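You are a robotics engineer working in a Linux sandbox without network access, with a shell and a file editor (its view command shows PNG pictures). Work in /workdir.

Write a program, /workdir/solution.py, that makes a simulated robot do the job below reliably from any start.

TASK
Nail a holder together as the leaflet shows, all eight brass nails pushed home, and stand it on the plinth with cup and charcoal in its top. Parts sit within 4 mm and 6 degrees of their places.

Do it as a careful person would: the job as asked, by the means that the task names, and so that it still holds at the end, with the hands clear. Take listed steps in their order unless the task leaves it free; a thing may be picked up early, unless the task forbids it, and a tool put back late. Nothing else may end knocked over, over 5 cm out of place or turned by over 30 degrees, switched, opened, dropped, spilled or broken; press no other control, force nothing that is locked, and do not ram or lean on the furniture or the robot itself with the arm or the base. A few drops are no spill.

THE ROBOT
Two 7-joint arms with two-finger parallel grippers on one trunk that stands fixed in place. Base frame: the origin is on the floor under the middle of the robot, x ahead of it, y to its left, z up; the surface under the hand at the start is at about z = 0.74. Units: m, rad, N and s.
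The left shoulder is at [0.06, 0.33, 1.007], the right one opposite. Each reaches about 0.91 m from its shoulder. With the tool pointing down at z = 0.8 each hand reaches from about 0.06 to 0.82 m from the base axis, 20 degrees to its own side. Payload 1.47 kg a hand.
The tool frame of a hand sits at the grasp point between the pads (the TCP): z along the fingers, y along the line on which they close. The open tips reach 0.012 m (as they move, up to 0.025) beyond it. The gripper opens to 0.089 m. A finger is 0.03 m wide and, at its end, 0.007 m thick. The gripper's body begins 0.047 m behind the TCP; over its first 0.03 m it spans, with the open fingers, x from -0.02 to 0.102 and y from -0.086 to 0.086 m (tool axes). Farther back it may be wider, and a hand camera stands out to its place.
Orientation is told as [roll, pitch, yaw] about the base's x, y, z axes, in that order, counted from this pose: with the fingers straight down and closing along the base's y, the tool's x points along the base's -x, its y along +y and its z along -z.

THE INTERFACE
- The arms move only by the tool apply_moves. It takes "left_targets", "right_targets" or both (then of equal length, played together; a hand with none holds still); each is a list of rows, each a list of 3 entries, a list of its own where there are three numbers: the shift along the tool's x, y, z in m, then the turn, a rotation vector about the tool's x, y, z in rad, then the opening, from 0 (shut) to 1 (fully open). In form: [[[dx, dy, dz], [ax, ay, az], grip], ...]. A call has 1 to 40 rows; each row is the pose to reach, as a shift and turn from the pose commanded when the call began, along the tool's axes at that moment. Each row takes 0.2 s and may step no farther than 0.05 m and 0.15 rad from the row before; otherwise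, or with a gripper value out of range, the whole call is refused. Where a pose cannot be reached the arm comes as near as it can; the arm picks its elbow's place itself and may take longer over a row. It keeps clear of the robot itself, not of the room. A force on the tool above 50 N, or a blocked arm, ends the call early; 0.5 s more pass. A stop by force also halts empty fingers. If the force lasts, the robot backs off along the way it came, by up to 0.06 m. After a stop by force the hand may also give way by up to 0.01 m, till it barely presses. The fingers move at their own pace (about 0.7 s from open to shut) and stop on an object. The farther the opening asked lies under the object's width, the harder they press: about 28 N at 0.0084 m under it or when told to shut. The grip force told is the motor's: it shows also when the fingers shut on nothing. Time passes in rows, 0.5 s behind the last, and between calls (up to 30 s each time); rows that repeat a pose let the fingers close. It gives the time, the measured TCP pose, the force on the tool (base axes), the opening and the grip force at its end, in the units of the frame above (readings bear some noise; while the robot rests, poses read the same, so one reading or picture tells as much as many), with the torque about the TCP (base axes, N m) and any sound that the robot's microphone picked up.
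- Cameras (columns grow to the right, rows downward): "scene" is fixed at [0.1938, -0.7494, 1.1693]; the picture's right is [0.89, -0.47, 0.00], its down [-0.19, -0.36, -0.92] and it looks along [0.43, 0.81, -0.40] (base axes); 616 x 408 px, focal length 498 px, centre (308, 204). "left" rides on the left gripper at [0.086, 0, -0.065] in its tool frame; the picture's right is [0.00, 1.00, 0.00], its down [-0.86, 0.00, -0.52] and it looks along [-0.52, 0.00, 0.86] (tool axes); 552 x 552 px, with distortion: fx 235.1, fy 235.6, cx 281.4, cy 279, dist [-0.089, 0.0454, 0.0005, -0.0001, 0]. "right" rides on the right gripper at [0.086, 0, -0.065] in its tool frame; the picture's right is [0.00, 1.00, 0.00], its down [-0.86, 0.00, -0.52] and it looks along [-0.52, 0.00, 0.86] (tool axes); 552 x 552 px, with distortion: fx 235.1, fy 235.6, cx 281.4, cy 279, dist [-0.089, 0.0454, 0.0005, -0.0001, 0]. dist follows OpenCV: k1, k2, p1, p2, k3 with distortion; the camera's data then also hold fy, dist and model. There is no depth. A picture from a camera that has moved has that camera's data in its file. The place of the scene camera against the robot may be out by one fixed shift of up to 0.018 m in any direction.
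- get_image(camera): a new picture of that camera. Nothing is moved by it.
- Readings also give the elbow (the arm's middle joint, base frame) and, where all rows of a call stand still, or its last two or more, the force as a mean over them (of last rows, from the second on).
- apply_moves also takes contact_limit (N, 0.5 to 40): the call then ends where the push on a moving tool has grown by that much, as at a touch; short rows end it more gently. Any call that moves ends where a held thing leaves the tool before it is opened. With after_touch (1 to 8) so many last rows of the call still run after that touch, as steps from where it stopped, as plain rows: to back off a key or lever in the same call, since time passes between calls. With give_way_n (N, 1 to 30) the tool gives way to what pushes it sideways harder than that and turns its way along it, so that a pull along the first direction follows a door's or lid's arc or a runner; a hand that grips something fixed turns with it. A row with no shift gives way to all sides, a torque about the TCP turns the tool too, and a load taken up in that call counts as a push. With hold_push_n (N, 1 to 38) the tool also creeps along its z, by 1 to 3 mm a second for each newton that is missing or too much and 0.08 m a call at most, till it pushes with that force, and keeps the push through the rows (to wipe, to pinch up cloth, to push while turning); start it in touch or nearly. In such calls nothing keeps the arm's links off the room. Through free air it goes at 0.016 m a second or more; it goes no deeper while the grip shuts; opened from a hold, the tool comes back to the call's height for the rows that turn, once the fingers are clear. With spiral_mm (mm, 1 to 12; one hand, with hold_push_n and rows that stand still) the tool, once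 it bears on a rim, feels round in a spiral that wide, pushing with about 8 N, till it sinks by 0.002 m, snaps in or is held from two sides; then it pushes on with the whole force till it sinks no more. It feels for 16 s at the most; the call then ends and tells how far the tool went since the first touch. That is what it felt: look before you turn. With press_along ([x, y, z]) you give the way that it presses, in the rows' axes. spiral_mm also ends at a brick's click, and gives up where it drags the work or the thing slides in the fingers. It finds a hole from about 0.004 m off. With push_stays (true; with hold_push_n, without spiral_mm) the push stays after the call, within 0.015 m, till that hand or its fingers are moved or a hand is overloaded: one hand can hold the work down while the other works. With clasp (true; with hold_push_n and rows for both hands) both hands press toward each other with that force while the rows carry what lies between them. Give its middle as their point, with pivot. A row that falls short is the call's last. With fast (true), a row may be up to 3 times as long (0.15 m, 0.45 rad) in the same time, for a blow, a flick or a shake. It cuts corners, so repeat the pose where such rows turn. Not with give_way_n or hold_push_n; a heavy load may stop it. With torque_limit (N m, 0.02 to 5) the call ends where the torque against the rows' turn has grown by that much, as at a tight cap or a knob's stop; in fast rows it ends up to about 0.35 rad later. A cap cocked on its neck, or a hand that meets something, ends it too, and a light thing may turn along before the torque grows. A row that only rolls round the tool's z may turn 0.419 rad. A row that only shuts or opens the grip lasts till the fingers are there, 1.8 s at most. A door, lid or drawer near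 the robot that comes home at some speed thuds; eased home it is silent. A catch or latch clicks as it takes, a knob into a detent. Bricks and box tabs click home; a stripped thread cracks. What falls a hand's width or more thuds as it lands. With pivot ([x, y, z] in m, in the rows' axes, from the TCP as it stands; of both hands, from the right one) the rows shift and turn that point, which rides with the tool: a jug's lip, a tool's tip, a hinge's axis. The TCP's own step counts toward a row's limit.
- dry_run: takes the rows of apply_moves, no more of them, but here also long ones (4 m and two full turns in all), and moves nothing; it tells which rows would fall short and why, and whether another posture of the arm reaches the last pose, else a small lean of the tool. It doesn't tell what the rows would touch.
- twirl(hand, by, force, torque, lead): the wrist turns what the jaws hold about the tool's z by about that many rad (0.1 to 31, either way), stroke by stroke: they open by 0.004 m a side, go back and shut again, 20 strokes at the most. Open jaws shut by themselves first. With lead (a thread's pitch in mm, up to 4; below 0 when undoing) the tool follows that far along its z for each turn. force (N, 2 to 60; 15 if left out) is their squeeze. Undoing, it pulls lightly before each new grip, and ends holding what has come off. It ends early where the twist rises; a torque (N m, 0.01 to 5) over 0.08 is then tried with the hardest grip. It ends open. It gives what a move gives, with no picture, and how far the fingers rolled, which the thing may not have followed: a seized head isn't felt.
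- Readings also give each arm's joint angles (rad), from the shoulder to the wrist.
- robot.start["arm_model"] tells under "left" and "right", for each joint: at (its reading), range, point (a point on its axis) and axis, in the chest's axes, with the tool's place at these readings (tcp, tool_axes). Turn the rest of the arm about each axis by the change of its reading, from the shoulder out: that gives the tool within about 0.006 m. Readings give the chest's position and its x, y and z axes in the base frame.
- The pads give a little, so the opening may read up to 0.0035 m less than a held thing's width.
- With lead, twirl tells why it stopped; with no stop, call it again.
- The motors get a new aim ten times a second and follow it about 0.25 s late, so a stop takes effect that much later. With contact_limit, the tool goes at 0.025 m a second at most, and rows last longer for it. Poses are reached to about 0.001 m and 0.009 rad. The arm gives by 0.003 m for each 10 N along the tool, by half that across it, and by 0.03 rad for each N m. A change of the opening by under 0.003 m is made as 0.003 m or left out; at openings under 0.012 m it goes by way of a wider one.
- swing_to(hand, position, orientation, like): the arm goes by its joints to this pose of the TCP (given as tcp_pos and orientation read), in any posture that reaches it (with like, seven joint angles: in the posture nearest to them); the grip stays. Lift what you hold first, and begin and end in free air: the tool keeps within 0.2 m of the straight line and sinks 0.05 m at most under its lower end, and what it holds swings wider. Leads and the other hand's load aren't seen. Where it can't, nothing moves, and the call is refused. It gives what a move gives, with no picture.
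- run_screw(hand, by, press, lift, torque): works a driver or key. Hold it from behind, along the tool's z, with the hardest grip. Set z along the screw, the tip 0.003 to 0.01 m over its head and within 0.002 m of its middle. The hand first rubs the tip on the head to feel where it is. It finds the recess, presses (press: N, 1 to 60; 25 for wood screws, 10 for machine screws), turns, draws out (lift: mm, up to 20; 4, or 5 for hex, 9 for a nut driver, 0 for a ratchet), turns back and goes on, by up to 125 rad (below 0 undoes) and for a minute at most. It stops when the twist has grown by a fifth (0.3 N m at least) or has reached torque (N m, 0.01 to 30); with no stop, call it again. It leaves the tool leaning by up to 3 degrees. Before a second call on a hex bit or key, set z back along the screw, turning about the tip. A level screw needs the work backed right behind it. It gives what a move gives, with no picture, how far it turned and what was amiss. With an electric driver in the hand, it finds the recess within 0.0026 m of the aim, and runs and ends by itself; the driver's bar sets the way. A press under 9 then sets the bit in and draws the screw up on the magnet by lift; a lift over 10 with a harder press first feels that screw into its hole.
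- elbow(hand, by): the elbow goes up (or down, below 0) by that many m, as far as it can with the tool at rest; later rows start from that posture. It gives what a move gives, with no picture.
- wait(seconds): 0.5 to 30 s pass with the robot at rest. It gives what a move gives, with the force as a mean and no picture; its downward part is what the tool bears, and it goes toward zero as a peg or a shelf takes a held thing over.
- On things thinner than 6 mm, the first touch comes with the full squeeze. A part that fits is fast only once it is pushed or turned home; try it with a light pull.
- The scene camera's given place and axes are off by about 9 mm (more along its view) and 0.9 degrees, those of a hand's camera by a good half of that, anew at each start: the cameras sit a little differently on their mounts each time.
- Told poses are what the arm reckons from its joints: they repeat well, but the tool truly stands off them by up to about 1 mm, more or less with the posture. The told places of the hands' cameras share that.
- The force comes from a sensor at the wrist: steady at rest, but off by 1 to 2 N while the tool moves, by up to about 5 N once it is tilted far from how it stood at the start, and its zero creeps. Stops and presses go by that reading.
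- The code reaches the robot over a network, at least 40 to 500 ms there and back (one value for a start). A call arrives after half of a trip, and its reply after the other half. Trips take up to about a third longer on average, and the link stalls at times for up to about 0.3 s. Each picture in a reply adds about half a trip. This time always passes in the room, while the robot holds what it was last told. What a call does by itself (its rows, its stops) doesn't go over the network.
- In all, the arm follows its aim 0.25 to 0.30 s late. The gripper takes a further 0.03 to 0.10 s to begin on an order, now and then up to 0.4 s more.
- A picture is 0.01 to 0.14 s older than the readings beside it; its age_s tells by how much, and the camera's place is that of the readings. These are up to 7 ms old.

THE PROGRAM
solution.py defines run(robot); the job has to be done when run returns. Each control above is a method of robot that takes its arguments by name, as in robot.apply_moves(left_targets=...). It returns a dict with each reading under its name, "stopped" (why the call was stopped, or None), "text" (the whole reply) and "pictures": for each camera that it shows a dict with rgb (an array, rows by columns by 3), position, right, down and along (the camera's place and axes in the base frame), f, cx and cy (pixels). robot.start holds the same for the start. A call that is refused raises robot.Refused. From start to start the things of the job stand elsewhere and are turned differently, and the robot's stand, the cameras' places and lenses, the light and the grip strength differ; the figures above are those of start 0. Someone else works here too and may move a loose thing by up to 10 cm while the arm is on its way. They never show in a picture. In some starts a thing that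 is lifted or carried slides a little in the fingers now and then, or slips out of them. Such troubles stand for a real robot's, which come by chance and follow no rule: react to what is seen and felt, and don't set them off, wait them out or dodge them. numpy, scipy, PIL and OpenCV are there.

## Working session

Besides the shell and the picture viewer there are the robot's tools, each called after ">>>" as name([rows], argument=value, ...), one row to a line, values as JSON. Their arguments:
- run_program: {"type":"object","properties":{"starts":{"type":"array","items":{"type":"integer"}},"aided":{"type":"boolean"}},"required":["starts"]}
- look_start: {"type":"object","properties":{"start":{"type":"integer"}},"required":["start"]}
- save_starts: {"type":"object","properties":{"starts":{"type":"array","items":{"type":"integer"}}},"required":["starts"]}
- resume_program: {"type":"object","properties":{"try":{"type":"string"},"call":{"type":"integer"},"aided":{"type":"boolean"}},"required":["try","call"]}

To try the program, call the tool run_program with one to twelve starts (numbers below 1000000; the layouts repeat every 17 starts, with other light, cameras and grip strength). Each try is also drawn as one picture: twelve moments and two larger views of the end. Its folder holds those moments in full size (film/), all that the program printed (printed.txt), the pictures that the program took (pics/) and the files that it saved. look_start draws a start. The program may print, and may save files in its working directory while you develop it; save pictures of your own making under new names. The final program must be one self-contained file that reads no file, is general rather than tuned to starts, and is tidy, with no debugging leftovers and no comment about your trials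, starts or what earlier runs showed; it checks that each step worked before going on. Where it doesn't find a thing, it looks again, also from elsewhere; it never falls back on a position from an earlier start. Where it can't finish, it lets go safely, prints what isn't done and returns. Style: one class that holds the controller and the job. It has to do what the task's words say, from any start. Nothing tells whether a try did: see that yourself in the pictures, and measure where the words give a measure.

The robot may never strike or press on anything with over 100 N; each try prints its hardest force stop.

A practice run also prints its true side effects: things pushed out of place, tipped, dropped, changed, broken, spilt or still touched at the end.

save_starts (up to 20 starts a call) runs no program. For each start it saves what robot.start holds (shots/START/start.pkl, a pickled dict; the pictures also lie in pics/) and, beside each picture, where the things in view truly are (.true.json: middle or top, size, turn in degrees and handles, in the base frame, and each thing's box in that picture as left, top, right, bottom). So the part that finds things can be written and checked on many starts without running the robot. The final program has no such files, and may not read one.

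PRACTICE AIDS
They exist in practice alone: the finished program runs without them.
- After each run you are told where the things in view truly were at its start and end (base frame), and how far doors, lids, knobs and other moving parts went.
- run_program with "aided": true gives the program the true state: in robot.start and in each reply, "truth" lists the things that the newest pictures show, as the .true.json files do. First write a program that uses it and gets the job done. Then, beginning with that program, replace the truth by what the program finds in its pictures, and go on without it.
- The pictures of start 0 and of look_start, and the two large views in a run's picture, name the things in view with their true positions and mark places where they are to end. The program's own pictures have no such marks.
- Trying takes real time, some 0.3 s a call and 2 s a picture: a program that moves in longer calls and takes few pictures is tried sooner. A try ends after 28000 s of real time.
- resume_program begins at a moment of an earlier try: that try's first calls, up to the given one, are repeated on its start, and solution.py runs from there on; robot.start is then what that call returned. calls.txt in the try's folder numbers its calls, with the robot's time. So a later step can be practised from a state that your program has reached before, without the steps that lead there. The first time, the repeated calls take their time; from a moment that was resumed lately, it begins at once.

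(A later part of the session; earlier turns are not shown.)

```bash
cd /workdir && cat src/g_find.py src/h_handle.py
```

```text
    # Finding

    def find_jig(self):
        view = self.picture(LEFT)
        for point in ((0.55, 0.1), (0.65, 0.25), (0.45, -0.05), None):
            guess = search([view], JIG, shift(z=TABLE_TOP), (0.3, -0.3), (0.9, 0.45), np.arange(-30, 31, 2) * DEG, 1, 4 * MM)[0][1]
            if jig_in(view, guess, 0.02, np.arange(-2, 3) * DEG)[1] > 0.45:
                return guess
            if point:
                view = self.look(LEFT, np.r_[point, TABLE_TOP], 0.42, 0)
        raise Trouble("the jig isn't to be seen")

    def survey(self):
        """Looks the table over, calibrates both cameras on the jig and finds the things."""
        jig = self.find_jig()
        self.note("jig", JIG, jig)
        self.note("borders", BORDERS, jig)
        self.note("unseen", union(box((-300, 400), (-600, 600), (0, 90)), moved(LEAFLET, shift(0.1))), jig)
        views = {LEFT: [], RIGHT: []}
        for hand, x, y, distance, yaw in SURVEY:
            views[hand].append(self.look(hand, carry(jig, [x, y, 0.02]), distance, yaw * DEG + 0.4 * self.variety))
        for hand in (RIGHT, LEFT):
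            nearest = sorted(views[hand], key=lambda view: norm(view.camera[:2, 3] - jig[:2, 3]))[:4]
            jig, agreement, self.correction[hand] = calibrated(nearest, jig)
            self.log("calibrated", hand, agreement, jig, self.correction[hand])  #dev
            if agreement < 0.5:
                raise Trouble(f"the {hand} camera can't be calibrated on the jig")
            for view in views[hand]:
                view.camera = view.told @ self.correction[hand]
                view.free = free_of_hand(view, 2.5 * MM)
        del self.things["unseen"]
        self.note("jig", JIG, jig)
        self.note("borders", BORDERS, jig)
        views = views[LEFT] + views[RIGHT]
        foot = search(views, LEAFLET, shift(z=TABLE_TOP), carry(jig, [0.05, -0.2, 0]), carry(jig, [0.25, 0.2, 0]),
                      heading(jig) + np.arange(-10, 11, 2) * DEG, 1, 5 * MM)[0][1]
        self.note("leaflet", LEAFLET, fit_pose(views, LEAFLET, foot, LYING, solids_at(JIG, jig))[0])
        for name in ("keyhole panel 1", "keyhole panel 2", "side panel 1", "side panel 2", "plinth", "nail block", "cup", "charcoal"):
            self.locate(name, views, *(jig[:2, 3] + TABLE))
        for name, (shape, panel) in STANDS.items():
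            first, second = self.things[panel + " 1"].pose, self.things[panel + " 2"].pose
            self.note(name, shape, shift(*(first[:2, 3] + second[:2, 3]) / 2, TABLE_TOP) @ turn(z=heading(first)))
        self.locate_nails(views, *(jig[:2, 3] + TABLE))

    def locate(self, name, views, low, high):
        """Searches the views for a thing that rests in its usual way between two corners."""
        kind, others, best = KINDS[name.rstrip(" 12")], self.others(name, *STANDS), 0.2
        for score, pose in search(views, kind.shape, shift(z=TABLE_TOP) @ kind.rest, low, high, kind.yaws, 10):
            if score * 0.95 > best:
                pose, agreement, _ = fit_pose(views, kind.shape, pose, LYING, solids_of(others), (4, 2, 1.5))
                core = carry(pose, 0.7 * kind.shape.corners + 0.3 * kind.shape.corners.mean(0))
                if score * agreement > best and gaps(core, others).min() > 0:
                    best = score * agreement
                    self.note(name, kind.shape, pose)
        self.log("located", name, best, self.things[name].pose if best > 0.2 else None)  #dev
        if best <= 0.2:
            raise Trouble(f"the {name} isn't to be seen")

    def nails_missing(self):
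        return self.nails_left > len(self.loose_nails())

    def locate_nails(self, views, low, high):
        """Adds the nails that the views show between two corners to those that are known."""
        solids = solids_of(item for item in self.others("table") if item.shape is not NAIL)
        for plainness, spot in brass_spots(views, solids, low, high, TABLE_TOP + HEAD_RADIUS)[:12]:
            if self.nails_missing() and plainness > 0.09 and gaps(spot[None], self.loose_nails())[0] > 3 * MM:
                pose, like = lying_nail(views, spot, solids)
                self.log("nail", plainness, like, pose)  #dev
                if like * plainness > 0.085:
                    self.nails_seen += 1
                    self.note(f"nail {self.nails_seen}", NAIL, pose)

    def looks_at(self, points, distance=0.25):
        """Views of as many of the points as a free hand can look at."""
        views = []
        for point in points:
            hand = min(OTHER, key=lambda hand: norm(point - self.arm[hand].point[0]) + bool(self.load[hand]))
            with contextlib.suppress(Trouble):
                self.make_way(OTHER[hand], shift(*point) @ shift(z=distance - 0.07) @ DOWN)
                self.set_fingers(hand, WIDE_OPEN)
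                views.append(self.look(hand, point, distance, self.chance.uniform(0.5, 1.5) * np.pi))
        if not views:
            raise Trouble("no hand can look there")
        return views

    def lookouts(self, place=None):
        """Views with the corners of the area that they cover: first round a place, if given, then of the whole table."""
        jig = self.things["jig"].pose
        if place is not None:
            middle = np.clip(place[:2], *(jig[:2, 3] + TABLE * 0.8))
            points = at_height(middle + np.array(circle(0.085, 5)) + self.chance.normal(0, 0.01, (5, 2)), TABLE_TOP + 0.02)
            yield self.looks_at(points), middle - 0.2, middle + 0.2
        points = carry(jig, [(x, y, 0.02) for y in np.linspace(-0.42, 0.38, 7) for x in (-0.15, 0, 0.17) if x <= 0 or abs(y) > 0.25])
        yield self.looks_at(points + self.chance.normal(0, 0.01, points.shape)), *(jig[:2, 3] + TABLE * 1.05)

    def find_nails(self, place=None):
        known = len(self.loose_nails())
        for views, low, high in self.lookouts(place):
            self.locate_nails(views, low, high)
            if len(self.loose_nails()) > known:
                return self.loose_nails()[known]
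        raise Trouble("a nail isn't to be seen")

    def find_again(self, item):
        """Looks for a thing that has been moved or has fallen, and gives it as it now lies."""
        if item.shape is NAIL:
            del self.things[item.name]
            return self.find_nails(item.pose[:3, 3])
        item.lost, others = True, self.others(item.name)
        for views, low, high in self.lookouts(item.pose[:3, 3]):
            resting = [pose for _, pose in search(views, item.shape, shift(z=TABLE_TOP) @ item.kind.rest, low, high, item.kind.yaws, 6)]
            fits = [weighed_fit(views, item.shape, pose, LYING, others, 1.05) for pose in [item.pose] + resting]
            fits += [weighed_fit(views, item.shape, pose, LOOSE, others, 1)
                     for pose in [item.pose] + search_fallen(views, item.shape, others, low, high, self.chance)]
            pose, merit = max(fits, key=lambda fit: fit[1])
            self.log("found", item.name, merit, pose, np.array([fit[1] for fit in fits]).round(2))  #dev
            if merit > 0.55 - 0.02 * self.variety:
                return self.note(item.name, item.shape, pose)
        raise Trouble(f"the {item.name} isn't to be seen")

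    # Choosing hands and grips

    def ways(self, item, poses, grips, putting=False):
        """The ways in which a hand can hold a thing at any of the (cost, pose) pairs, the best first."""
        ways, others = [], self.others(item.name, "table")
        for grip in grips:
            rise, opening = (grip.rise, grip.release) if putting else (np.eye(4), grip.opening)
            tools = [rise @ pose @ grip.tool for _, pose in poses]
            possible = clearance(tools, opening, [self.things["table"]]) > -MM
            if not possible.any() or clearance([grip.tool], opening, [thing("", item.shape, np.eye(4))])[0] < -MM:
                continue
            for (cost, pose), tool, room in itertools.compress(zip(poses, tools, clearance(tools, opening, others)), possible):
                for hand in OTHER if room > 0 else ():
                    crossing = 7 * max(-SIDE[hand] * tool[1, 3] - 0.05, 0)
                    total = cost + grip.cost + squeeze(room) + crossing + self.plan(hand, [shift(z=0.07) @ tool, tool], haste=0)[0]
                    if total < np.inf:
                        ways.append(SimpleNamespace(cost=total, hand=hand, grip=grip, pose=pose))
        return sorted(ways, key=lambda way: way.cost)

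    def rough_grips(self, item):
        """Grips that only serve to shift a thing, bred to fit in where it lies."""
        def fault(numbers):
            grip = rough_grip(item.pose, points, numbers)
            if grip is None:
                return np.inf
            tool = item.pose @ grip.tool
            beyond = min(overreach(arm, tool) for arm in self.arm.values()) + 0.02
            room = min(clearance([tool], grip.opening, near)[0], clearance([tool], grip.opening, [item])[0] * 3)
            return grip.cost + norm(numbers[4:6]) + squeeze(room) + 100 * max(beyond, 0)

        near = [other for other in self.others(item.name, "table") if gaps(item.pose[None, :3, 3], [other])[0] < 0.14 or other.size > 0.1]
        points = edge_samples(item.shape, item.size / 30).points
        scale = np.array([item.size, item.size, item.size, 3, 0.7, 0.3, item.size / 4])
        kept = sorted(self.chance.uniform(-1, 1, (1500, 7)) * scale + np.eye(7)[2] * (item.pose[2, 3] - TABLE_TOP), key=fault)[:40]
        for step in (0.2, 0.15, 0.12, 0.1, 0.08, 0.06, 0.04):
            kept = [min([numbers, *(numbers + self.chance.normal(0, step, (12, 7)) * scale.clip(max=1))], key=fault) for numbers in kept]
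        return [rough_grip(item.pose, points, numbers) for numbers in sorted(kept, key=fault)[:16] if fault(numbers) < 5 + 50 * item.size + self.variety]

    def choose(self, item, targets, grips, passing=4, twins=None):
        """The best way to pick a thing up and the way to hold it at a target: the same grip, or two that allow a handover."""
        def judge(pair):
            pick, put = pair
            giver = hand_at(pick.grip.tool, pick.grip.opening)
            return 0 if pick.hand == put.hand or clearance([put.grip.tool], put.grip.opening, [giver])[0] > MM else np.inf

        picks = [SimpleNamespace(cost=0, hand=hand, grip=item.grip) for hand in OTHER if self.load[hand] is item]
        grips = grips + [pick.grip for pick in picks]
        picks = picks or self.ways(item, [(0, item.pose @ twin) for twin in item.kind.twins[:twins]], grips)
        puts = self.ways(item, targets, grips, True) if picks else []
        return self.cheapest([(pick.cost + put.cost + (0 if pick.hand == put.hand else passing), (pick, put))
                              for pick in picks for put in puts if pick.hand != put.hand or pick.grip is put.grip], judge)

    def meeting(self, giver, grip, first):
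        """Where a hand best holds out its load for its partner to come by way of a first pose and take it with a grip."""
        taker, load, jig = OTHER[giver], self.load[giver], self.things["jig"].pose
        relative = load.pose @ grip.tool
        across = unit(relative[:3, 2] - [0, 0, 1]) * SIDE[giver]
        upright = placed(np.eye(4), -carry(relative, [0, 0, 0.02]))
        upright = turn_between(across, [0, 1, 0]) @ upright
        options = []
        for x, y, z, yaw, roll, pitch in itertools.product((-0.14, -0.06, -0.22), (-0.08, 0.02), (0.1, 0.16, 0.22, 0.28),
                                                           both_ways(25), both_ways(25), range(0, 360, 30)):
            pose = shift(jig[0, 3] + x, y, TABLE_TOP + z) @ turn(z=yaw * DEG) @ turn(x=roll * DEG) @ turn(y=pitch * DEG) @ upright
            pointing = pose[:3, 2] + (pose @ relative)[:3, 2]
            options.append((6 * abs(x + 0.12) + 5 * z + (abs(yaw) + abs(roll)) / 60 + norm(pointing) - pointing @ [0.4, 0, -0.9], pose))

        def judge(pose):
            taking = [pose @ load.pose @ first, pose @ relative]
            if min(clearance([pose], load.width, self.others(), load)[0], clearance(taking, grip.opening, self.others()).min()) < 0.04:
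                return np.inf
            return self.plan(giver, [pose, pose @ shift(z=-0.07)], haste=0.01)[0] + self.plan(taker, taking, haste=0.01)[0] - 1

        pose = self.cheapest(options, judge)
        if pose is None:
            raise Trouble(f"the hands can't meet to pass the {load.name}")
        return pose
```

```bash
cd /workdir && cat src/i_carry.py
```

```text
    # Taking, passing and putting

    def refit(self, item, views, spread, frame=None):
        """Corrects a thing's pose from the views. Tells whether they show it there."""
        loads = [self.held(hand) for hand, load in self.load.items() if load and load.name != item.name]
        around = solids_of(self.others(item.name, "table") + loads)
        if item.shape is NAIL:
            screens = grown(around, MM) if item.name in self.things else []
            patches = [patch_of(view, carry(item.pose, NAIL_BALLS[:, :3]), 11 * MM, screens) for view in views]
            steps = itertools.product(*[both_ways(3 * MM, 6 * MM) if far > 5 * MM else [0] for far in spread[:3]], [0], [0], [0])
            pose, agreement = fit_nail(patches, [nudged(item.pose, step, frame) for step in steps], spread, frame)
        else:
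            fits = []
            for step in np.vstack([np.zeros(6), self.chance.normal(0, 0.6, (23, 6)) * spread]):
                fits.append(fit_pose(views, item.shape, nudged(item.pose, step, frame), spread, around, (12, 8, 5, 3, 2, 1.5), frame))
                pose, agreement, _ = max(fits, key=lambda fit: fit[1])
                if agreement > 0.9 - 0.02 * len(fits) and sum(close(fit[0], pose, MM, DEG) for fit in fits) > 2:
                    break
        self.log("refit", item.name, agreement, pose, "by", (pose[:3, 3] - item.pose[:3, 3]) @ (np.eye(4) if frame is None else frame)[:3, :3] / MM, rotvec(pose @ inverse(item.pose)) @ (np.eye(4) if frame is None else frame)[:3, :3] / DEG, item.shape is NAIL or len(fits))  #dev
        if agreement > 0.45:
            item.pose = pose
        return agreement > 0.45

    def confirm(self, item, views, spread):
        if not self.refit(item, views, spread):
            item.lost = True
            raise Trouble(f"the {item.name} isn't where it was")

    def held(self, hand):
        load = self.load[hand]
        return thing(load.name, load.shape, self.measured(hand) @ load.pose)

    def measure_load(self, hand, views, spread=None, pivot=(0, 0, 0.02)):
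        """Corrects how a load sits in a hand, by shifts along the tool's axes and turns about them at a pivot."""
        item, tool = self.held(hand), self.measured(hand)
        if not self.refit(item, views, spread or (PINCHED if self.width(hand) < 0.02 else SPANNED), tool @ shift(*pivot)):
            raise Trouble(f"the {item.name} isn't to be seen in the {hand} hand")
        self.load[hand].pose = inverse(tool) @ item.pose

    def reach(self, hand, tool, force=5, slack=2.5 * MM):
        """Feels its way to a pose, and goes back if it meets something before."""
        start = self.aim[hand]
        if not self.move(hand, tool, slack + 3 * MM, contact_limit=force) and not close(self.aim[hand], tool, slack, 0.05):
            self.move(hand, start)
            raise Trouble(f"the {hand} hand met something")

    def grasp(self, hand, item, grip):
        width = self.set_fingers(hand, grip.width - grip.play - 8 * MM)
        if abs(width - grip.width) > grip.play:
            self.set_fingers(hand, grip.opening)
            raise Trouble(f"the {hand} hand missed the {item.name}")
        pose = inverse(self.measured(hand)) @ item.pose @ grip.tool
        load = self.load[hand] = thing(item.name, item.shape, shift(pose[0, 3], 0, pose[2, 3]) @ inverse(grip.tool))
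        load.width, load.grip = width, grip

    def let_go(self, hand):
        load, self.load[hand] = self.load[hand], None
        self.set_fingers(hand, load.grip.release)

    def hover(self, hand, tool, least, opening=None):
        """Takes a hand close to a pose, with a straight way left. Gives the shift from that pose."""
        self.make_way(OTHER[hand], tool)
        pose = self.clear_of(hand, tool, 10 * MM, least, opening)
        self.travel(hand, pose, tool)
        return pose @ inverse(tool)

    def take(self, item, way):
        """Picks a thing up. Till that has worked, it counts as lost."""
        hand, grip = way.hand, way.grip
        item.pose = way.pose
        self.set_fingers(hand, WIDE_OPEN)
        offset = self.hover(hand, item.pose @ grip.tool, 0.04, grip.opening)
        self.confirm(item, [self.picture(hand)], LYING)
        tool, item.lost = item.pose @ grip.tool, True
        self.opening[hand] = grip.opening
        self.move(hand, offset @ tool)
        if clearance([tool], grip.opening, [self.things["table"]])[0] < 2.5 * MM:
            self.reach(hand, shift(z=-3 * MM) @ tool, 3, 5.5 * MM)
        else:
            self.reach(hand, tool)
        self.grasp(hand, item, grip)
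        del self.things[item.name]
        self.move(hand, self.clear_of(hand, tool, 10 * MM, 0.04), contact_limit=15)

    def hand_over(self, giver, grip):
        taker, load = OTHER[giver], self.load[giver]
        if load.shape is not NAIL:
            self.measure_load(giver, [self.picture(giver)])
        near = grip.tool @ shift(z=-0.02 - 0.45 * load.size)
        far = near @ shift(x=-0.075, z=-0.03)
        pose = self.meeting(giver, grip, far)
        self.set_fingers(taker, grip.opening)
        self.make_way(taker, pose)
        self.travel(giver, pose, pose @ shift(z=-0.07))
        item = self.held(giver)
        self.travel(taker, item.pose @ far, item.pose @ grip.tool)
        views = [self.picture(taker)]
        self.move(taker, item.pose @ near)
        self.measure_load(giver, views + [self.picture(taker)], [0.01] * 3 + [0] * 3 if item.shape is NAIL else LOOSE)
        item = self.held(giver)
        self.move(taker, item.pose @ near)
        self.reach(taker, item.pose @ grip.tool, 4, 3 * MM)
        self.grasp(taker, item, grip)
        self.let_go(giver)
        self.move(giver, pose @ shift(z=-0.07))

    def fetch(self, item, targets):
        """Gets a thing into a hand so that it can be brought to one of the (cost, pose) targets. Gives the hand and that pose."""
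        for _ in range(6):
            ways = self.choose(item, targets, item.kind.grips) or self.choose(item, targets, item.kind.all_grips)
            if ways:
                pick, put = ways
                self.log("fetch", item.name, pick.hand, pick.cost, put.hand, put.cost, put.pose @ put.grip.tool @ DOWN)  #dev
                if not self.load[pick.hand]:
                    self.take(item, pick)
                if put.hand != pick.hand:
                    self.hand_over(pick.hand, put.grip)
                return put.hand, put.pose
            if not self.ways(item, targets, item.kind.grips, True):
                break
            item = self.set_aside(item)
            item = self.find_again(item) if item.lost else item
        raise Trouble(f"there is no way to hold the {item.name}")

    def set_aside(self, item):
        """Lays a thing on a free part of the table that is easy to reach. If it can't be gripped, it is dragged."""
        jig, loose = self.things["jig"].pose, item.name in self.things
        pose = item.pose if loose else self.held(LEFT if self.load[LEFT] else RIGHT).pose
        level = placed(pose, (0, 0, TABLE_TOP - (item.shape.corners @ pose[2, :3]).min()))
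        spots = carry(jig, at_height(ground_grid(TABLE[0] + 0.05, TABLE[1] - 0.05, 0.01), 0.005)).reshape(-1, 3)
        room = gaps(spots, self.others(item.name, "table")) - min(item.size, 0.06)
        costs = np.where(room > 0.015, 15 * norm(spots[:, :2] - HANDY) + 150 * np.maximum(0.04 - room, 0), np.inf)
        targets = []
        while len(targets) < 32 and costs.min() < np.inf:
            spot = spots[costs.argmin()]
            targets += [(costs.min(), shift(*spot[:2]) @ turn(z=yaw * DEG) @ level) for yaw in range(0, 360, 45)]
            costs[norm(spots - spot) < 0.07] = np.inf
        ways = self.choose(item, targets, self.rough_grips(item) if loose else [], np.inf, 1)
        if not ways and loose:
            return self.drag(item)
        if not ways:
            raise Trouble(f"there is no room for the {item.name}")
        pick, put = ways
        self.log("aside", item.name, pick.hand, pick.cost, put.cost, put.pose)  #dev
        if loose:
            self.take(item, pick)
        tool = put.pose @ put.grip.tool
        self.hover(put.hand, tool, 0.03)
        item = self.set_down(put.hand, tool, 25 * MM)
        item.lost = True
        return item

    def drag(self, item):
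        """Draws a thing toward the open under the shut finger tips."""
        def judge(option):
            hand, tool, way = option
            tools = [shift(*middle + part) @ tool for part in (0, way / 2, way)]
            room = clearance(tools, 0, self.others(item.name)).min()
            return squeeze(room) + self.plan(hand, [shift(z=0.07) @ tools[0], tools[0], tools[2]])[0] if room > 0.5 * MM else np.inf

        middle, options = item.pose[:3, 3].copy(), []
        for way in at_height(np.array(circle(0.04, 24)), 0):
            room = gaps(middle + np.outer((0.15, 0.3, 0.6, 1), way), self.others(item.name, "table"))
            cost = 200 * (0.03 - room).clip(0).mean() + 30 * norm((middle + way)[:2] - HANDY)
            for roll, lean, yaw, x, y in self.chance.uniform(-1, 1, (100, 5)) * (0.55, 0.55, np.pi, 8 * MM, 3 * MM):
                tool = turn(roll, lean) @ turn(z=yaw) @ DOWN @ shift(x, y, -tip_reach(0) - HEAD_RADIUS)
                options += [(cost + 6 * np.hypot(roll, lean) - abs(tool[:3, 0] @ unit(way)), (hand, tool, way)) for hand in OTHER]
        best = self.cheapest(options, judge)
        if best is None:
            raise Trouble(f"there is no way to shift the {item.name}")
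        hand, tool, way = best
        self.log("drag", item.name, hand, tool @ DOWN, way / MM, judge(best))  #dev
        self.set_fingers(hand, WIDE_OPEN)
        offset = self.hover(hand, shift(*middle) @ tool, 0.04, MM)
        self.confirm(item, [self.picture(hand)], LYING)
        tool, item.lost = shift(*item.pose[:3, 3]) @ tool, True
        self.opening[hand] = 0
        self.move(hand, offset @ tool)
        self.reach(hand, shift(z=-3 * MM) @ tool, 2.5, 8 * MM)
        self.move(hand, shift(*way) @ self.aim[hand], 1, 1.5 * MM, hold_push_n=4)
        self.aim[hand] = self.measured(hand)
        self.move(hand, self.clear_of(hand, self.aim[hand], AIR, 0.05))
        return item

    def set_down(self, hand, tool, slack):
        """Lowers a load till it bears on something near a pose, and lets it go there."""
        load, start = self.load[hand], self.aim[hand]
        self.move(hand, shift(z=-slack - 4 * MM) @ tool, 2 * slack + 6 * MM, contact_limit=10 if load.size > 0.07 else 4)
        if not close(self.measured(hand), tool, slack + MM, 0.1):
            self.move(hand, start)
            raise Trouble(f"the {load.name} doesn't come to rest where it should")
        self.move(hand, shift(z=self.measured(hand)[2, 3] - self.aim[hand][2, 3]) @ self.aim[hand])
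        item = self.note(load.name, load.shape, self.held(hand).pose)
        self.let_go(hand)
        self.move(hand, self.clear_of(hand, self.aim[hand], AIR, 0.05), contact_limit=10)
        if self.room(hand, [self.aim[hand]], WIDE_OPEN)[0] > 5 * MM:
            self.set_fingers(hand, WIDE_OPEN)
        return item

    def base_in(self, views, base, insist=False):
        """Where the views show a thing that something is put on. The jig stays, so it only tells how the arm is off."""
        if base.kind:
            (self.confirm if insist else self.refit)(base, views, LYING)
            return base.pose
        around = solids_of(self.others(base.name, "table") + [self.held(hand) for hand in OTHER if self.load[hand]])
        pose, agreement, _ = fit_pose(views, base.shape, base.pose, SLIGHT, around, (10, 7, 5, 3, 2, 1.5))
        self.log("base", agreement, inverse(base.pose) @ pose)  #dev
        return pose if agreement > 0.45 else base.pose

    def place(self, name, base, *places):
        """Brings a thing to any of its places on a base."""
        base = self.things[base]
        hand, target = self.fetch(self.things.get(name) or self.load[LEFT] or self.load[RIGHT], [(0, base.pose @ place) for place in places])
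        load, place = self.load[hand], inverse(base.pose) @ target
        offset = self.hover(hand, load.grip.rise @ target @ inverse(load.pose), 0.02)
        views = [self.picture(hand)]
        self.measure_load(hand, views)
        seen = self.base_in(views, base, self.variety % 2 == 0)
        tool = load.grip.rise @ seen @ place @ inverse(load.pose)
        self.move(hand, shift(z=-5 * MM) @ offset @ tool)
        item = self.set_down(hand, tool, 3.5 * MM)
        views = [self.picture(hand)]
        seen = self.base_in(views, base)
        pose, agreement, _ = fit_pose(views, item.shape, seen @ place, SEATED, solids_of(self.others(name, "table")), (4, 3, 2, 1.5))
        self.log("sits", name, agreement, inverse(seen @ place) @ pose)  #dev
        item.pose = pose
        if agreement < 0.6:
            self.confirm(item, views, LOOSE)
        if not close(item.pose, seen @ place, 3 * MM, 4 * DEG):
            raise Trouble(f"the {name} doesn't sit in its place")
```

```bash
cd /workdir && cat src/j_work.py; cat dev/hooks.py dev/x_all.py
```

```text
    # Nailing

    def set_nail(self, name, hole):
        """Sticks a nail through a hole of a keyhole panel into the side panel under it."""
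        panel = self.things[name]
        mouth = panel.pose @ shift(*hole) @ OVER
        nails = sorted(self.loose_nails(), key=lambda item: gaps(item.pose[None, :3, 3], [self.things["jig"]])[0])
        nail = self.load[LEFT] or self.load[RIGHT] or (nails[self.variety % len(nails)] if nails else self.find_nails())
        hand, target = self.fetch(nail, [(1.5 * abs(np.cos(yaw)), mouth @ turn(z=yaw) @ shift(z=-7 * MM)) for yaw in np.arange(0, 360, 30) * DEG])
        load, mouth = self.load[hand], placed(target, mouth[:3, 3])
        inward = shift(*-7 * MM * np.sign(hole[1]) * panel.pose[:3, 1])

        def at(depth):
            return mouth @ shift(z=depth * MM - NAIL_LENGTH) @ inverse(load.pose)

        self.make_way(OTHER[hand], at(16))
        self.travel(hand, inward @ at(-10), at(16))
        if self.move(hand, inward @ at(8), 18 * MM, 0.6 * MM, contact_limit=3):
            raise Trouble("a nail doesn't stand out of the fingers")
        touch = self.measured(hand)
        self.move(hand, inverse(inward) @ shift(z=8 * MM) @ self.aim[hand])
        view = self.picture(hand)
        self.confirm(panel, [view], SEATED)
        point, darkness = hole_in(view, placed(mouth, carry(panel.pose, hole)))
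        self.log("hole", (point - carry(panel.pose, hole)) / MM, darkness)  #dev
        if darkness < 0.05:
            raise Trouble("a nail hole isn't to be seen")
        mouth = placed(mouth, point)
        load.pose = load.pose @ shift(z=-carry(inverse(mouth) @ touch @ load.pose, NAIL_POINT)[2])
        self.measure_load(hand, [view], [0.01, 0.002, 0, 0.01, 0.005, 0], carry(load.pose, NAIL_POINT))
        self.log("in hand", load.pose, "nominal", inverse(load.grip.tool))  #dev
        self.move(hand, at(-3))
        if not self.move(hand, at(5), 8 * MM, 0.7 * MM, contact_limit=3) and not close(self.aim[hand], at(5), 2.5 * MM, 0.05):
            raise Trouble("a nail missed its hole")
        self.move(hand, at(19), 14 * MM, 0.8 * MM, contact_limit=16)
        self.log("pushed to", (inverse(mouth) @ self.held(hand).pose)[:3, 3] / MM + (0, 0, 20), self.force(hand))  #dev
        if not close(self.measured(hand), at(17), 7 * MM, 0.05):
            self.move(hand, at(-25))
            raise Trouble("a nail doesn't go into the side panel")
        self.let_go(hand)
        self.nails_left -= 1
        self.standing = hand, placed(turn_between(self.aim[hand][:3, 2], mouth[:3, 2]) @ self.aim[hand], point)

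    def nail(self, name, hole):
        """Sets a nail and presses on it with the shut finger tips till it snaps home."""
        if not self.standing:
            self.set_nail(name, hole)
        hand, mouth = self.standing

        def at(height):
            return mouth @ shift(z=-height * MM - tip_reach(0))

        self.make_way(OTHER[hand], at(0))
        self.travel(hand, at(21), at(0))
        self.set_fingers(hand, 0)
        self.move(hand, at(-22), 37 * MM, contact_limit=38)
        home, height = "snap" in self.readings["text"], -(inverse(at(0)) @ self.measured(hand))[2, 3]
        self.log("pressed to", height / MM, self.force(hand))  #dev
        self.move(hand, at(30))
        if home or height < 2 * HEAD_HALF + MM:
            self.standing, self.nails_left = None, self.nails_left + (not home)
        if not home:
            raise Trouble("a nail doesn't go home")

    def join(self, name, panel, *parts):
        """Takes a nailed panel and the parts under it as one thing from now on."""
        self.note(name, KINDS[name].shape, self.things.pop(panel).pose @ inverse(FACE_PLACE))
        for part in parts:
            del self.things[part]

    # The job

    def stand_clear(self):
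        """Gets the hands into free air on their own sides."""
        for hand in sorted(OTHER, key=lambda hand: bool(self.load[hand])):
            self.withdraw(hand)
        for hand in (LEFT, RIGHT, LEFT):
            with contextlib.suppress(Trouble):
                self.make_way(hand, shift(0.45, 0, TABLE_TOP + 0.15) @ DOWN)

    def recover(self):
        """Lays down what is badly held, and finds what is lost."""
        self.stand_clear()
        load = self.load[LEFT] or self.load[RIGHT]
        if load and (self.variety % 3 == 2 or not any(load.grip is grip for grip in load.kind.all_grips)):
            self.set_aside(load)
        for item in [item for item in self.things.values() if item.lost]:
            self.find_again(item)

    def persist(self, step, *arguments):
        """Does a step, and again with more variety as long as it runs into trouble. Gives the trouble that is left."""
        for self.variety in range(TRIES):
            try:
                if self.variety:
                    self.recover()
                return step(*arguments)
            except (Trouble, self.robot.Refused, ValueError) as trouble:
                self.log("TROUBLE", trouble, "" if isinstance(trouble, Trouble) else _tb.format_exc()[-900:])  #dev
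                print("T#%d" % self.robot.n, str(trouble)[:60])  #dev
                self.save("trouble")  #dev
                if self.variety == TRIES - 1:
                    return trouble

    def steps(self):
        def nailing(panel):
            return [(f"push nail {number} home in {panel}", self.nail, panel, hole) for number, hole in enumerate(HOLES, 1)]

        half = turn(z=np.pi)
        return [("find the things", self.survey),
                ("stand side panel 1 in bay A", self.place, "side panel 1", "jig", BAY_A @ SIDE_PLACES[1]),
                ("stand side panel 2 in bay A", self.place, "side panel 2", "jig", BAY_A @ SIDE_PLACES[0]),
                ("lay keyhole panel 1 on", self.place, "keyhole panel 1", "jig", BAY_A @ FACE_PLACE),
                *nailing("keyhole panel 1"),
                ("", self.join, "trough", "keyhole panel 1", "side panel 1", "side panel 2"),
                ("turn it over into bay B", self.place, "trough", "jig", BAY_B @ OVER),
                ("lay keyhole panel 2 on", self.place, "keyhole panel 2", "jig", BAY_B @ FACE_PLACE),
                *nailing("keyhole panel 2"),
                ("", self.join, "holder", "keyhole panel 2", "trough"),
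                ("stand the holder on the plinth", self.place, "holder", "plinth", ON_PLINTH, half @ ON_PLINTH),
                ("hang the cup in the holder", self.place, "cup", "holder", CUP_PLACE, CUP_PLACE @ half),
                ("lay the charcoal in the cup", self.place, "charcoal", "cup", at_mm(z=9), at_mm(z=9) @ half)]

    def work(self):
        steps = self.steps()
        for number, (_, step, *arguments) in enumerate(steps):
            if number < getattr(self, "done", 0): continue  #dev
            self.log("=== STEP", _)  #dev
            trouble = self.persist(step, *arguments)
            if trouble:
                print(f"Stopped because {trouble}. Not done:", "; ".join(name for name, *_ in steps[number:] if name))
                break
            self.done = number + 1; self.save("after " + _)  #dev
        else:
            print("The holder is nailed together and stands on the plinth with cup and charcoal.")
        for hand in OTHER:
            with contextlib.suppress(Trouble, self.robot.Refused):
                if self.load[hand]:
                    self.set_aside(self.load[hand])
        with contextlib.suppress(Trouble, self.robot.Refused):
            self.stand_clear()


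def run(robot):
    Job(robot).work()


import warnings; warnings.simplefilter('ignore')
import pickle as _pk, time as _time, sys, traceback as _tb
np.set_printoptions(suppress=True, linewidth=250)
_LOG = open('log.txt', 'w'); _T0 = _time.time(); _N = [0]
def _fmt(a):
    if isinstance(a, np.ndarray):
        if a.shape == (4, 4): return '<%s %s>' % (_fmt((a[:3, 3] / MM).round(1)), _fmt((Rotation.from_matrix(a[:3, :3]).as_euler('xyz') / DEG).round(1)))
        return '[' + ' '.join('%g' % round(float(x), 4) for x in a.ravel()) + ']'
    if isinstance(a, (float, np.floating)): return '%g' % round(float(a), 4)
    return str(a)
def _log(self, *a):
    _LOG.write('#%d %.0fs ' % (getattr(self.robot, 'n', 0), self.readings['clock']) + ' '.join(_fmt(x) for x in a) + '\n'); _LOG.flush()
def _trace(self, tag, hand):
    r = self.readings; m = self.measured(hand)
    extra = [l for l in r['text'].splitlines() if not l.startswith(('left_', 'right_', 'clock', 'chest', 'left joints', 'right joints'))]
    self.log('  .', tag, hand[0], m @ DOWN, 'e', ((m[:3, 3] - self.aim[hand][:3, 3]) / MM).round(1), 'F', self.force(hand), 'w', round(self.width(hand) / MM, 1), r[hand + '_finger_force'], *(['q', self.joints(hand).round(1)] if tag == 'swing' else []), *[e.replace('the force on the tool changed by as much as was asked; the commanded pose now lies on the row\'s line, as far along as the tool got', 'CONTACT') for e in extra])
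def _keep(self, hand, picture, view):
    p = dict(picture); p.update(cam=hand, name=sys._getframe(2).f_code.co_name + '<' + sys._getframe(3).f_code.co_name, camera=view.camera, tool=view.tool, width=view.width, truth=self.robot.truth, call=self.robot.n, aim=dict(self.aim), widths={h: self.width(h) for h in OTHER},
             things={k: v.pose for k, v in self.things.items()}, load={h: (l.name, l.pose) if l else None for h, l in self.load.items()})
    _pk.dump(p, open('p%03d.pkl' % _N[0], 'wb')); view.n = _N[0]; self.log('  . pic', _N[0], hand[0], p['name']); _N[0] += 1
Job.log, Job.trace, Job.keep = _log, _trace, _keep
class _Spy:
    def __init__(s, robot): s.r = robot; s.start = robot.start; s.Refused = robot.Refused; s.n = 0; s.truth = None
    def __getattr__(s, name):
        def call(**k):
            out = getattr(s.r, name)(**k)
            s.n += 1
            if name == 'get_image': s.truth = out.get('truth')
            return out
        return call
import io as _io, base64 as _b64
def _named():
    d = {k: v for k, v in globals().items() if isinstance(v, SimpleNamespace) and k.isupper()}
    for k, v in KINDS.items():
        d['kind ' + k] = v
        for i, g in enumerate(v.all_grips): d['grip %s %d' % (k, i)] = g
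    return d
def _save(self, label):
    ids = {id(v): k for k, v in _named().items()}
    class P(_pk.Pickler):
        def persistent_id(s, o): return ids.get(id(o))
    with open('state%04d.pkl' % self.robot.n, 'wb') as f: P(f).dump({k: v for k, v in vars(self).items() if k != 'robot'})
    self.log('=== STATE', self.robot.n, label)
def _restore(self, text, n):
    names = _named()
    class U(_pk.Unpickler):
        def persistent_load(s, k): return names[k]
    vars(self).update(U(_io.BytesIO(_b64.b64decode(text))).load()); self.robot.n = n
Job.save = _save
def _job(robot):
    if '_STATE' not in globals(): return Job(_Spy(robot))
    self = Job.__new__(Job); self.robot = _Spy(robot); _restore(self, *_STATE); return self
def run(robot):
    self=_job(robot)
    try: self.work()
    except Exception: print(_tb.format_exc()[-700:])
    print('real',round(_time.time()-_T0),'cpu',round(_time.process_time()))
```

```bash
cd /workdir && cat dev/lib.py dev/nails.py dev/t_end.py dev/T dev/G; cat dev/x_pad.py; ls runs | tail -12
```

```text
import glob,pickle,sys,time,os
for f in sorted(glob.glob('/workdir/src/[a-z]_*.py')): pass
exec(''.join(open(f).read() for f in sorted(glob.glob('/workdir/src/[a-z]_*.py'))))
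np.set_printoptions(suppress=True,linewidth=200)
def load(run): return [pickle.load(open(f,'rb')) for f in sorted(glob.glob(run+'/p[0-9]*.pkl'))]
def overlay(view,items,S=600,pad=15,gamma=0.7,others=(),window=None,spacing=2*MM):
    uv=[]; sol=sum((solids_at(s,p) for s,p in items),[])+list(others)
    for s,p in items:
        sm=edge_samples(s,spacing); i=visible_edges(view,sm,p,sol); uv.append(project(view,carry(p,sm.points[i])))
    uv=np.vstack(uv) if uv else np.zeros((0,2))
    if window is not None: c=np.array(window[:2]); h=window[2]
    elif len(uv): c=(uv.min(0)+uv.max(0))/2; h=(uv.max(0)-uv.min(0)).max()/2+pad
    else: c=np.array([276,276]); h=276
    k=S/(2*h); im=cv2.warpAffine((255*(view.rgb[:,:,::-1]/255.)**gamma).astype(np.uint8),np.array([[k,0,-(c[0]-h)*k],[0,k,-(c[1]-h)*k]]),(S,S),flags=cv2.INTER_CUBIC)
    for q in (uv-c+h)*k: cv2.circle(im,(int(q[0]*8),int(q[1]*8)),7,(255,255,0),-1,cv2.LINE_AA,3)
    return im
def sheet(ims,cols,name='tmp/m.png',labels=None):
    ims=[np.ascontiguousarray(i) for i in ims]
    if labels is not None:
        for i,l in zip(ims,labels): cv2.putText(i,str(l),(4,16),0,0.5,(0,255,255),1,cv2.LINE_AA)
    H=max(i.shape[0] for i in ims); W=max(i.shape[1] for i in ims)
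    ims=[cv2.copyMakeBorder(i,0,H-i.shape[0],0,W-i.shape[1],0) for i in ims]
    while len(ims)%cols: ims.append(np.zeros_like(ims[0]))
    cv2.imwrite('/workdir/'+name,np.vstack([np.hstack(ims[i:i+cols]) for i in range(0,len(ims),cols)]))
def shapefit(make,par,pose,views,spread,mount=None,reaches=(5,4,3,2,2,1.5,1.5),perview=False,others=(),pspread=3.0):
    names=list(par); p0=np.array([par[n] for n in names],float); n=len(names)
    base=make(**par); sm=edge_samples(base,2*MM); E=base.edges[sm.edge]
    sp=np.r_[spread,[pspread*MM]*n,[0.005]*3+[0.01]*3 if mount is not None else [1e-7]*6,([0.0003]*3+[0.001]*3)*len(views) if perview else []]
    x=np.zeros(len(sp)); cams=[v.camera.copy() for v in views]; cache={}
    def shp(x):
        key=x[6:6+n].tobytes()
        if key not in cache: cache[key]=make(**dict(zip(names,p0+x[6:6+n]/MM)))
        return cache[key]
    def pts(x):
        C=shp(x).corners; return carry(pose@nudge(x),C[E[:,0]]*(1-sm.part)+C[E[:,1]]*sm.part)
    def cam(x,k): return cams[k]@nudge(x[6+n:12+n])@(nudge(x[12+n+6*k:]) if perview else np.eye(4))
    for reach in reaches:
        P=pts(x); T=pose@nudge(x); obs=[]; sm.points=carry(inverse(T),P)
        for k,v in enumerate(views):
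            v.camera=cam(x,k); i=visible_edges(v,sm,T,solids_at(shp(x),T)+list(others))
            if len(i): obs.append((k,i)+find_edges(v,P[i],sm.along[i]@T[:3,:3].T,reach))
        def mis(x):
            P=pts(x); return np.concatenate([dot(project(views[k],P[i],cam(x,k))-f,a) for k,i,f,a,w in obs])
        w=np.concatenate([o[4] for o in obs]); x=solve(mis,w,sp,reach*0.6,x); r=mis(x)
    print('n',len(r),'score',(w*np.exp(-r*r)).mean().round(3),'med',np.median(abs(r[w>0.5])).round(3))
    for k,v in enumerate(views): v.camera=cam(x,k)
    out={k:round(float(v),2) for k,v in zip(names,p0+x[6:6+n]/MM)}; T=pose@nudge(x)
    print(out,(T[:3,3]/MM).round(1),(rotvec(T)/DEG).round(2)); 
    if mount is not None: print('mount',(x[6+n:12+n]*1000).round(2))
    return out,T
MOUNT = shift(0.0868, 0.0007, -0.0643) @ turn(y=-31.1 * DEG) @ turn(z=90 * DEG)
def survey_run(s): return sorted(glob.glob('/workdir/runs/00[567]_start%d'%s))[-1]
def all_truth(P):
    out=[]
    for p in P:
        for t in p['truth'] or []:
            if not any(t['name']==u['name'] and norm(np.array(t['centre'])-u['centre'])<0.004 for u in out): out.append(t)
    return out
def view_of(p,corr=None,margin=None):
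    v=make_view(p,inverse(p['tool'])@told_camera(p),inverse(told_camera(p))@p['camera'] if corr is None else corr,p['width'],(margin or 2.5)*MM); v.hand=p['cam']
    if 'widths' in p: o=OTHER[v.hand]; v.partner=solids_of([hand_at(p['aim'][o],p['widths'][o])])
    return v
def survey(s):
    P=load(survey_run(s)); C=pickle.load(open('/workdir/tmp/cal.pkl','rb'))[s]
    return [view_of(p,C[p['cam']][1]) for p in P],C[LEFT][0],all_truth(P)
def true_things(T,J):
    o=[('jig',JIG,J)]
    for t in T:
        c=t['centre']; B=shift(c[0],c[1],0.74); y=t.get('yaw',0)*DEG; n=t['name']
        if n=='small plinth': o.append(('plinth',PLINTH,B@turn(z=y)))
        if n=='tin cup': o.append(('cup',CUP,B@turn(z=y)))
        if n=='charcoal tablet': o.append(('charcoal',CHARCOAL,B))
        if n=='nail block': o.append(('nail block',NAIL_BLOCK,B@turn(z=y+np.pi/2)))
        if n=='slotted block': o.append(('slotted',SLOTTED_BLOCK,B@turn(z=y)))
        if n=='panel rest': o.append(('rack',RACK,B@turn(z=y+np.pi/2)))
        if n=='leaflet': o.append(('leaflet',LEAFLET,B@turn(z=y+np.pi/2)@shift(-0.0975)))
        if n=='drilled side panel': o.append(('side',SIDE_PANEL,B@turn(z=y+np.pi)@SIDE_REST))
        if n=='drilled keyhole panel': o.append(('face',FACE_PANEL,B@turn(z=y+np.pi)@FACE_REST))
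    return o
def known_solids(s,V,J,T):
    O=true_things(T,J)
    if not any(o[0]=='leaflet' for o in O):
        c=J[:2,3]; p=search(V,LEAFLET,shift(z=0.74),c+(0.05,-0.15),c+(0.25,0.15),np.arange(-10,11,2)*DEG,1,5*MM)[0][1]
        O.append(('leaflet',LEAFLET,fit_pose(V,LEAFLET,p,[0.01,0.01,0.001,0.002,0.002,0.1],solids_at(JIG,J))[0]))
    return O,sum((solids_at(o[1],o[2]) for o in O),[])
class _Fake:
    def __init__(s,n): s.start=pickle.load(open('/workdir/shots/%d/start.pkl'%n,'rb'))
def offline_job(s):
    self=Job(_Fake(s)); O=pickle.load(open('/workdir/tmp/O%d.pkl'%s,'rb')); n={}
    SH={'jig':JIG,'plinth':PLINTH,'cup':CUP,'charcoal':CHARCOAL,'nail block':NAIL_BLOCK,'slotted':SLOTTED_BLOCK,'rack':RACK,'leaflet':LEAFLET,'side':SIDE_PANEL,'face':FACE_PANEL}
    for k,p in O:
        n[k]=n.get(k,0)+1
        self.note({'side':'side panel %d'%n[k],'face':'keyhole panel %d'%n[k],'slotted':'slotted block'}.get(k,k),SH[k],p@CHARCOAL_REST if k=='charcoal' else p)
    self.note('borders',BORDERS,self.things['jig'].pose)
    for i,p in enumerate(pickle.load(open('/workdir/tmp/N%d.pkl'%s,'rb'))): self.note('nail %d'%(i+1),NAIL,p)
    return self
Job.log=lambda *a:None
def eul(p): return '%s %s'%((p[:3,3]/MM).round(),(Rotation.from_matrix((p@DOWN)[:3,:3]).as_euler('xyz')/DEG).round())
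def restored(path):
    import io
    d = {k: v for k, v in globals().items() if isinstance(v, SimpleNamespace) and k.isupper()}
    for k, v in KINDS.items():
        d['kind ' + k] = v
        for i, g in enumerate(v.all_grips): d['grip %s %d' % (k, i)] = g
    class U(pickle.Unpickler):
        def persistent_load(s, k): return d[k]
    self = Job.__new__(Job); vars(self).update(U(open(path,'rb')).load()); return self
exec(open('/workdir/dev/lib.py').read())
# nails.py size cols run... : crops of every hand-over (near) and set_nail picture
S=int(sys.argv[1]); ims=[]; lab=[]
for r in sys.argv[3:]:
    r,_,only=r.partition(':')
    for f in sorted(glob.glob('/workdir/runs/%s/p[0-9]*.pkl'%r)):
        if only and str(int(f[-7:-4])) not in only.split(','): continue
        p=pickle.load(open(f,'rb'))
        if only or p['name'].startswith('set_nail'):
            v=view_of(p); h=p['cam'] if p['load'][p['cam']] else OTHER[p['cam']]
            c=carry(p['aim'][h]@p['load'][h][1],[0,0,0.008]) if p['load'][h] else carry(p['aim'][p['cam']],[0,0,.06])
            ims.append(overlay(v,[],S,window=[*project(v,c),float(os.environ.get('H',17))*MM/norm(c-v.camera[:3,3])*v.focal[0]],gamma=0.7)); lab.append(r[9:]+':'+str(int(f[-7:-4]))+' #%d'%p['call'])
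sheet(ims,int(sys.argv[2]),labels=lab)
exec(open('dev/lib.py').read())
half=turn(z=np.pi)
for s in map(int,sys.argv[1:]):
    self=offline_job(s); T=self.things; J=T['jig'].pose; P=T['plinth'].pose; H=P@ON_PLINTH; out=[]
    def go(name,tg):
        it=T[name]; W=self.ways(it,[(0,p) for p in tg],it.kind.grips,True); K=self.ways(it,[(0,it.pose@t) for t in it.kind.twins],it.kind.grips); C=self.choose(it,[(0,p) for p in tg],it.kind.grips)
        out.append('%s %s/%s:%s'%(name[:4],'%.1f'%K[0].cost if K else 'NONE','%.1f'%W[0].cost if W else 'NONE','%s%s%.1f'%(C[0].hand[0],C[1].hand[0],C[0].cost+C[1].cost) if C else 'NONE')); it.pose=tg[0]
    go('side panel 1',[J@BAY_A@SIDE_PLACES[1]]); go('side panel 2',[J@BAY_A@SIDE_PLACES[0]]); go('keyhole panel 1',[J@BAY_A@FACE_PLACE])
    for n in list(T):
        if 'side' in n or n=='keyhole panel 1' or T[n].shape is NAIL: del T[n]
    go('keyhole panel 2',[J@BAY_B@FACE_PLACE]); del T['keyhole panel 2']
    self.note('holder',HOLDER,J@BAY_B); go('holder',[H,P@half@ON_PLINTH]); go('cup',[H@CUP_PLACE,H@CUP_PLACE@half]); go('charcoal',[H@CUP_PLACE@at_mm(z=9),H@CUP_PLACE@half@at_mm(z=9)])
    print(s,(P[:2,3]/MM).round(),round(heading(P)/DEG),' '.join(out),flush=True)
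#!/bin/bash
# T script argsA -- argsB : two processes side by side
s=$1; shift; a=(); while [ "$1" != "--" ]; do a+=("$1"); shift; done; shift
OMP_NUM_THREADS=1 python3 $s "${a[@]}" > tmp/a.txt 2>&1 & OMP_NUM_THREADS=1 python3 $s "$@" > tmp/b.txt 2>&1; wait; cat tmp/a.txt tmp/b.txt
#!/bin/bash
# summary lines: G run from to width
awk -v a=${2:-0} -v b=${3:-9999} '{n=substr($1,2)+0} n>=a && n<=b' /workdir/runs/$1/log.txt | grep -v "  \. \|STATE" | sed 's/ by \[/ by[/; s/\([0-9]\.[0-9][0-9]\)[0-9]*/\1/g' | cut -c1-${4:-150}
def run(robot):
    self=_job(robot); hand=RIGHT
    nails=sorted(self.loose_nails(),key=lambda n:-gaps(n.pose[None,:3,3],self.others(n.name,'table'))[0])
    tests=[(0,8),(0,10),(0,12),(0,14),(15,9),(15,6),(25,9),(25,11),(35,9),(45,8),(8,0),(-5,8)]
    for k,(lean,off) in enumerate(tests):
      for item in nails[k%8:]+nails[:k%8]:
        G=grips_at(at_mm(3.7,0,1-off)@turn(y=90*DEG),9,15,[-lean])
        W=[w for w in self.ways(item,[(0,item.pose)],G) if w.hand==hand]
        if not W: continue
        grip=W[0].grip
        try:
            self.set_fingers(hand,WIDE_OPEN); offset=self.hover(hand,item.pose@grip.tool,0.04,grip.opening)
            self.confirm(item,[self.picture(hand)],LYING); tool=item.pose@grip.tool
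            self.opening[hand]=grip.opening; self.move(hand,offset@tool); self.reach(hand,shift(z=-3*MM)@tool,3,6*MM)
            dz=self.measured(hand)[2,3]-tool[2,3]; rim=carry(inverse(self.measured(hand))@item.pose,[0,0,MM])/MM
            w=self.set_fingers(hand,0); self.move(hand,shift(z=2*MM)@self.aim[hand]); w2=self.width(hand); self.move(hand,shift(z=-1.7*MM)@self.aim[hand])
            print(lean,off,'dz %.1f rim x %.1f depth %.1f w %.1f %.1f'%(dz/MM,rim[0],25.1-rim[2],w/MM,w2/MM))
            self.set_fingers(hand,grip.opening); self.move(hand,offset@tool)
        except Trouble as e: print(lean,off,e); item.lost=False
        break
018_start12
018_start16
019_start6
020_start0
020_start12
020_start16
020_start2
020_start4
020_start5
020_start6
020_start8
021_start4
```

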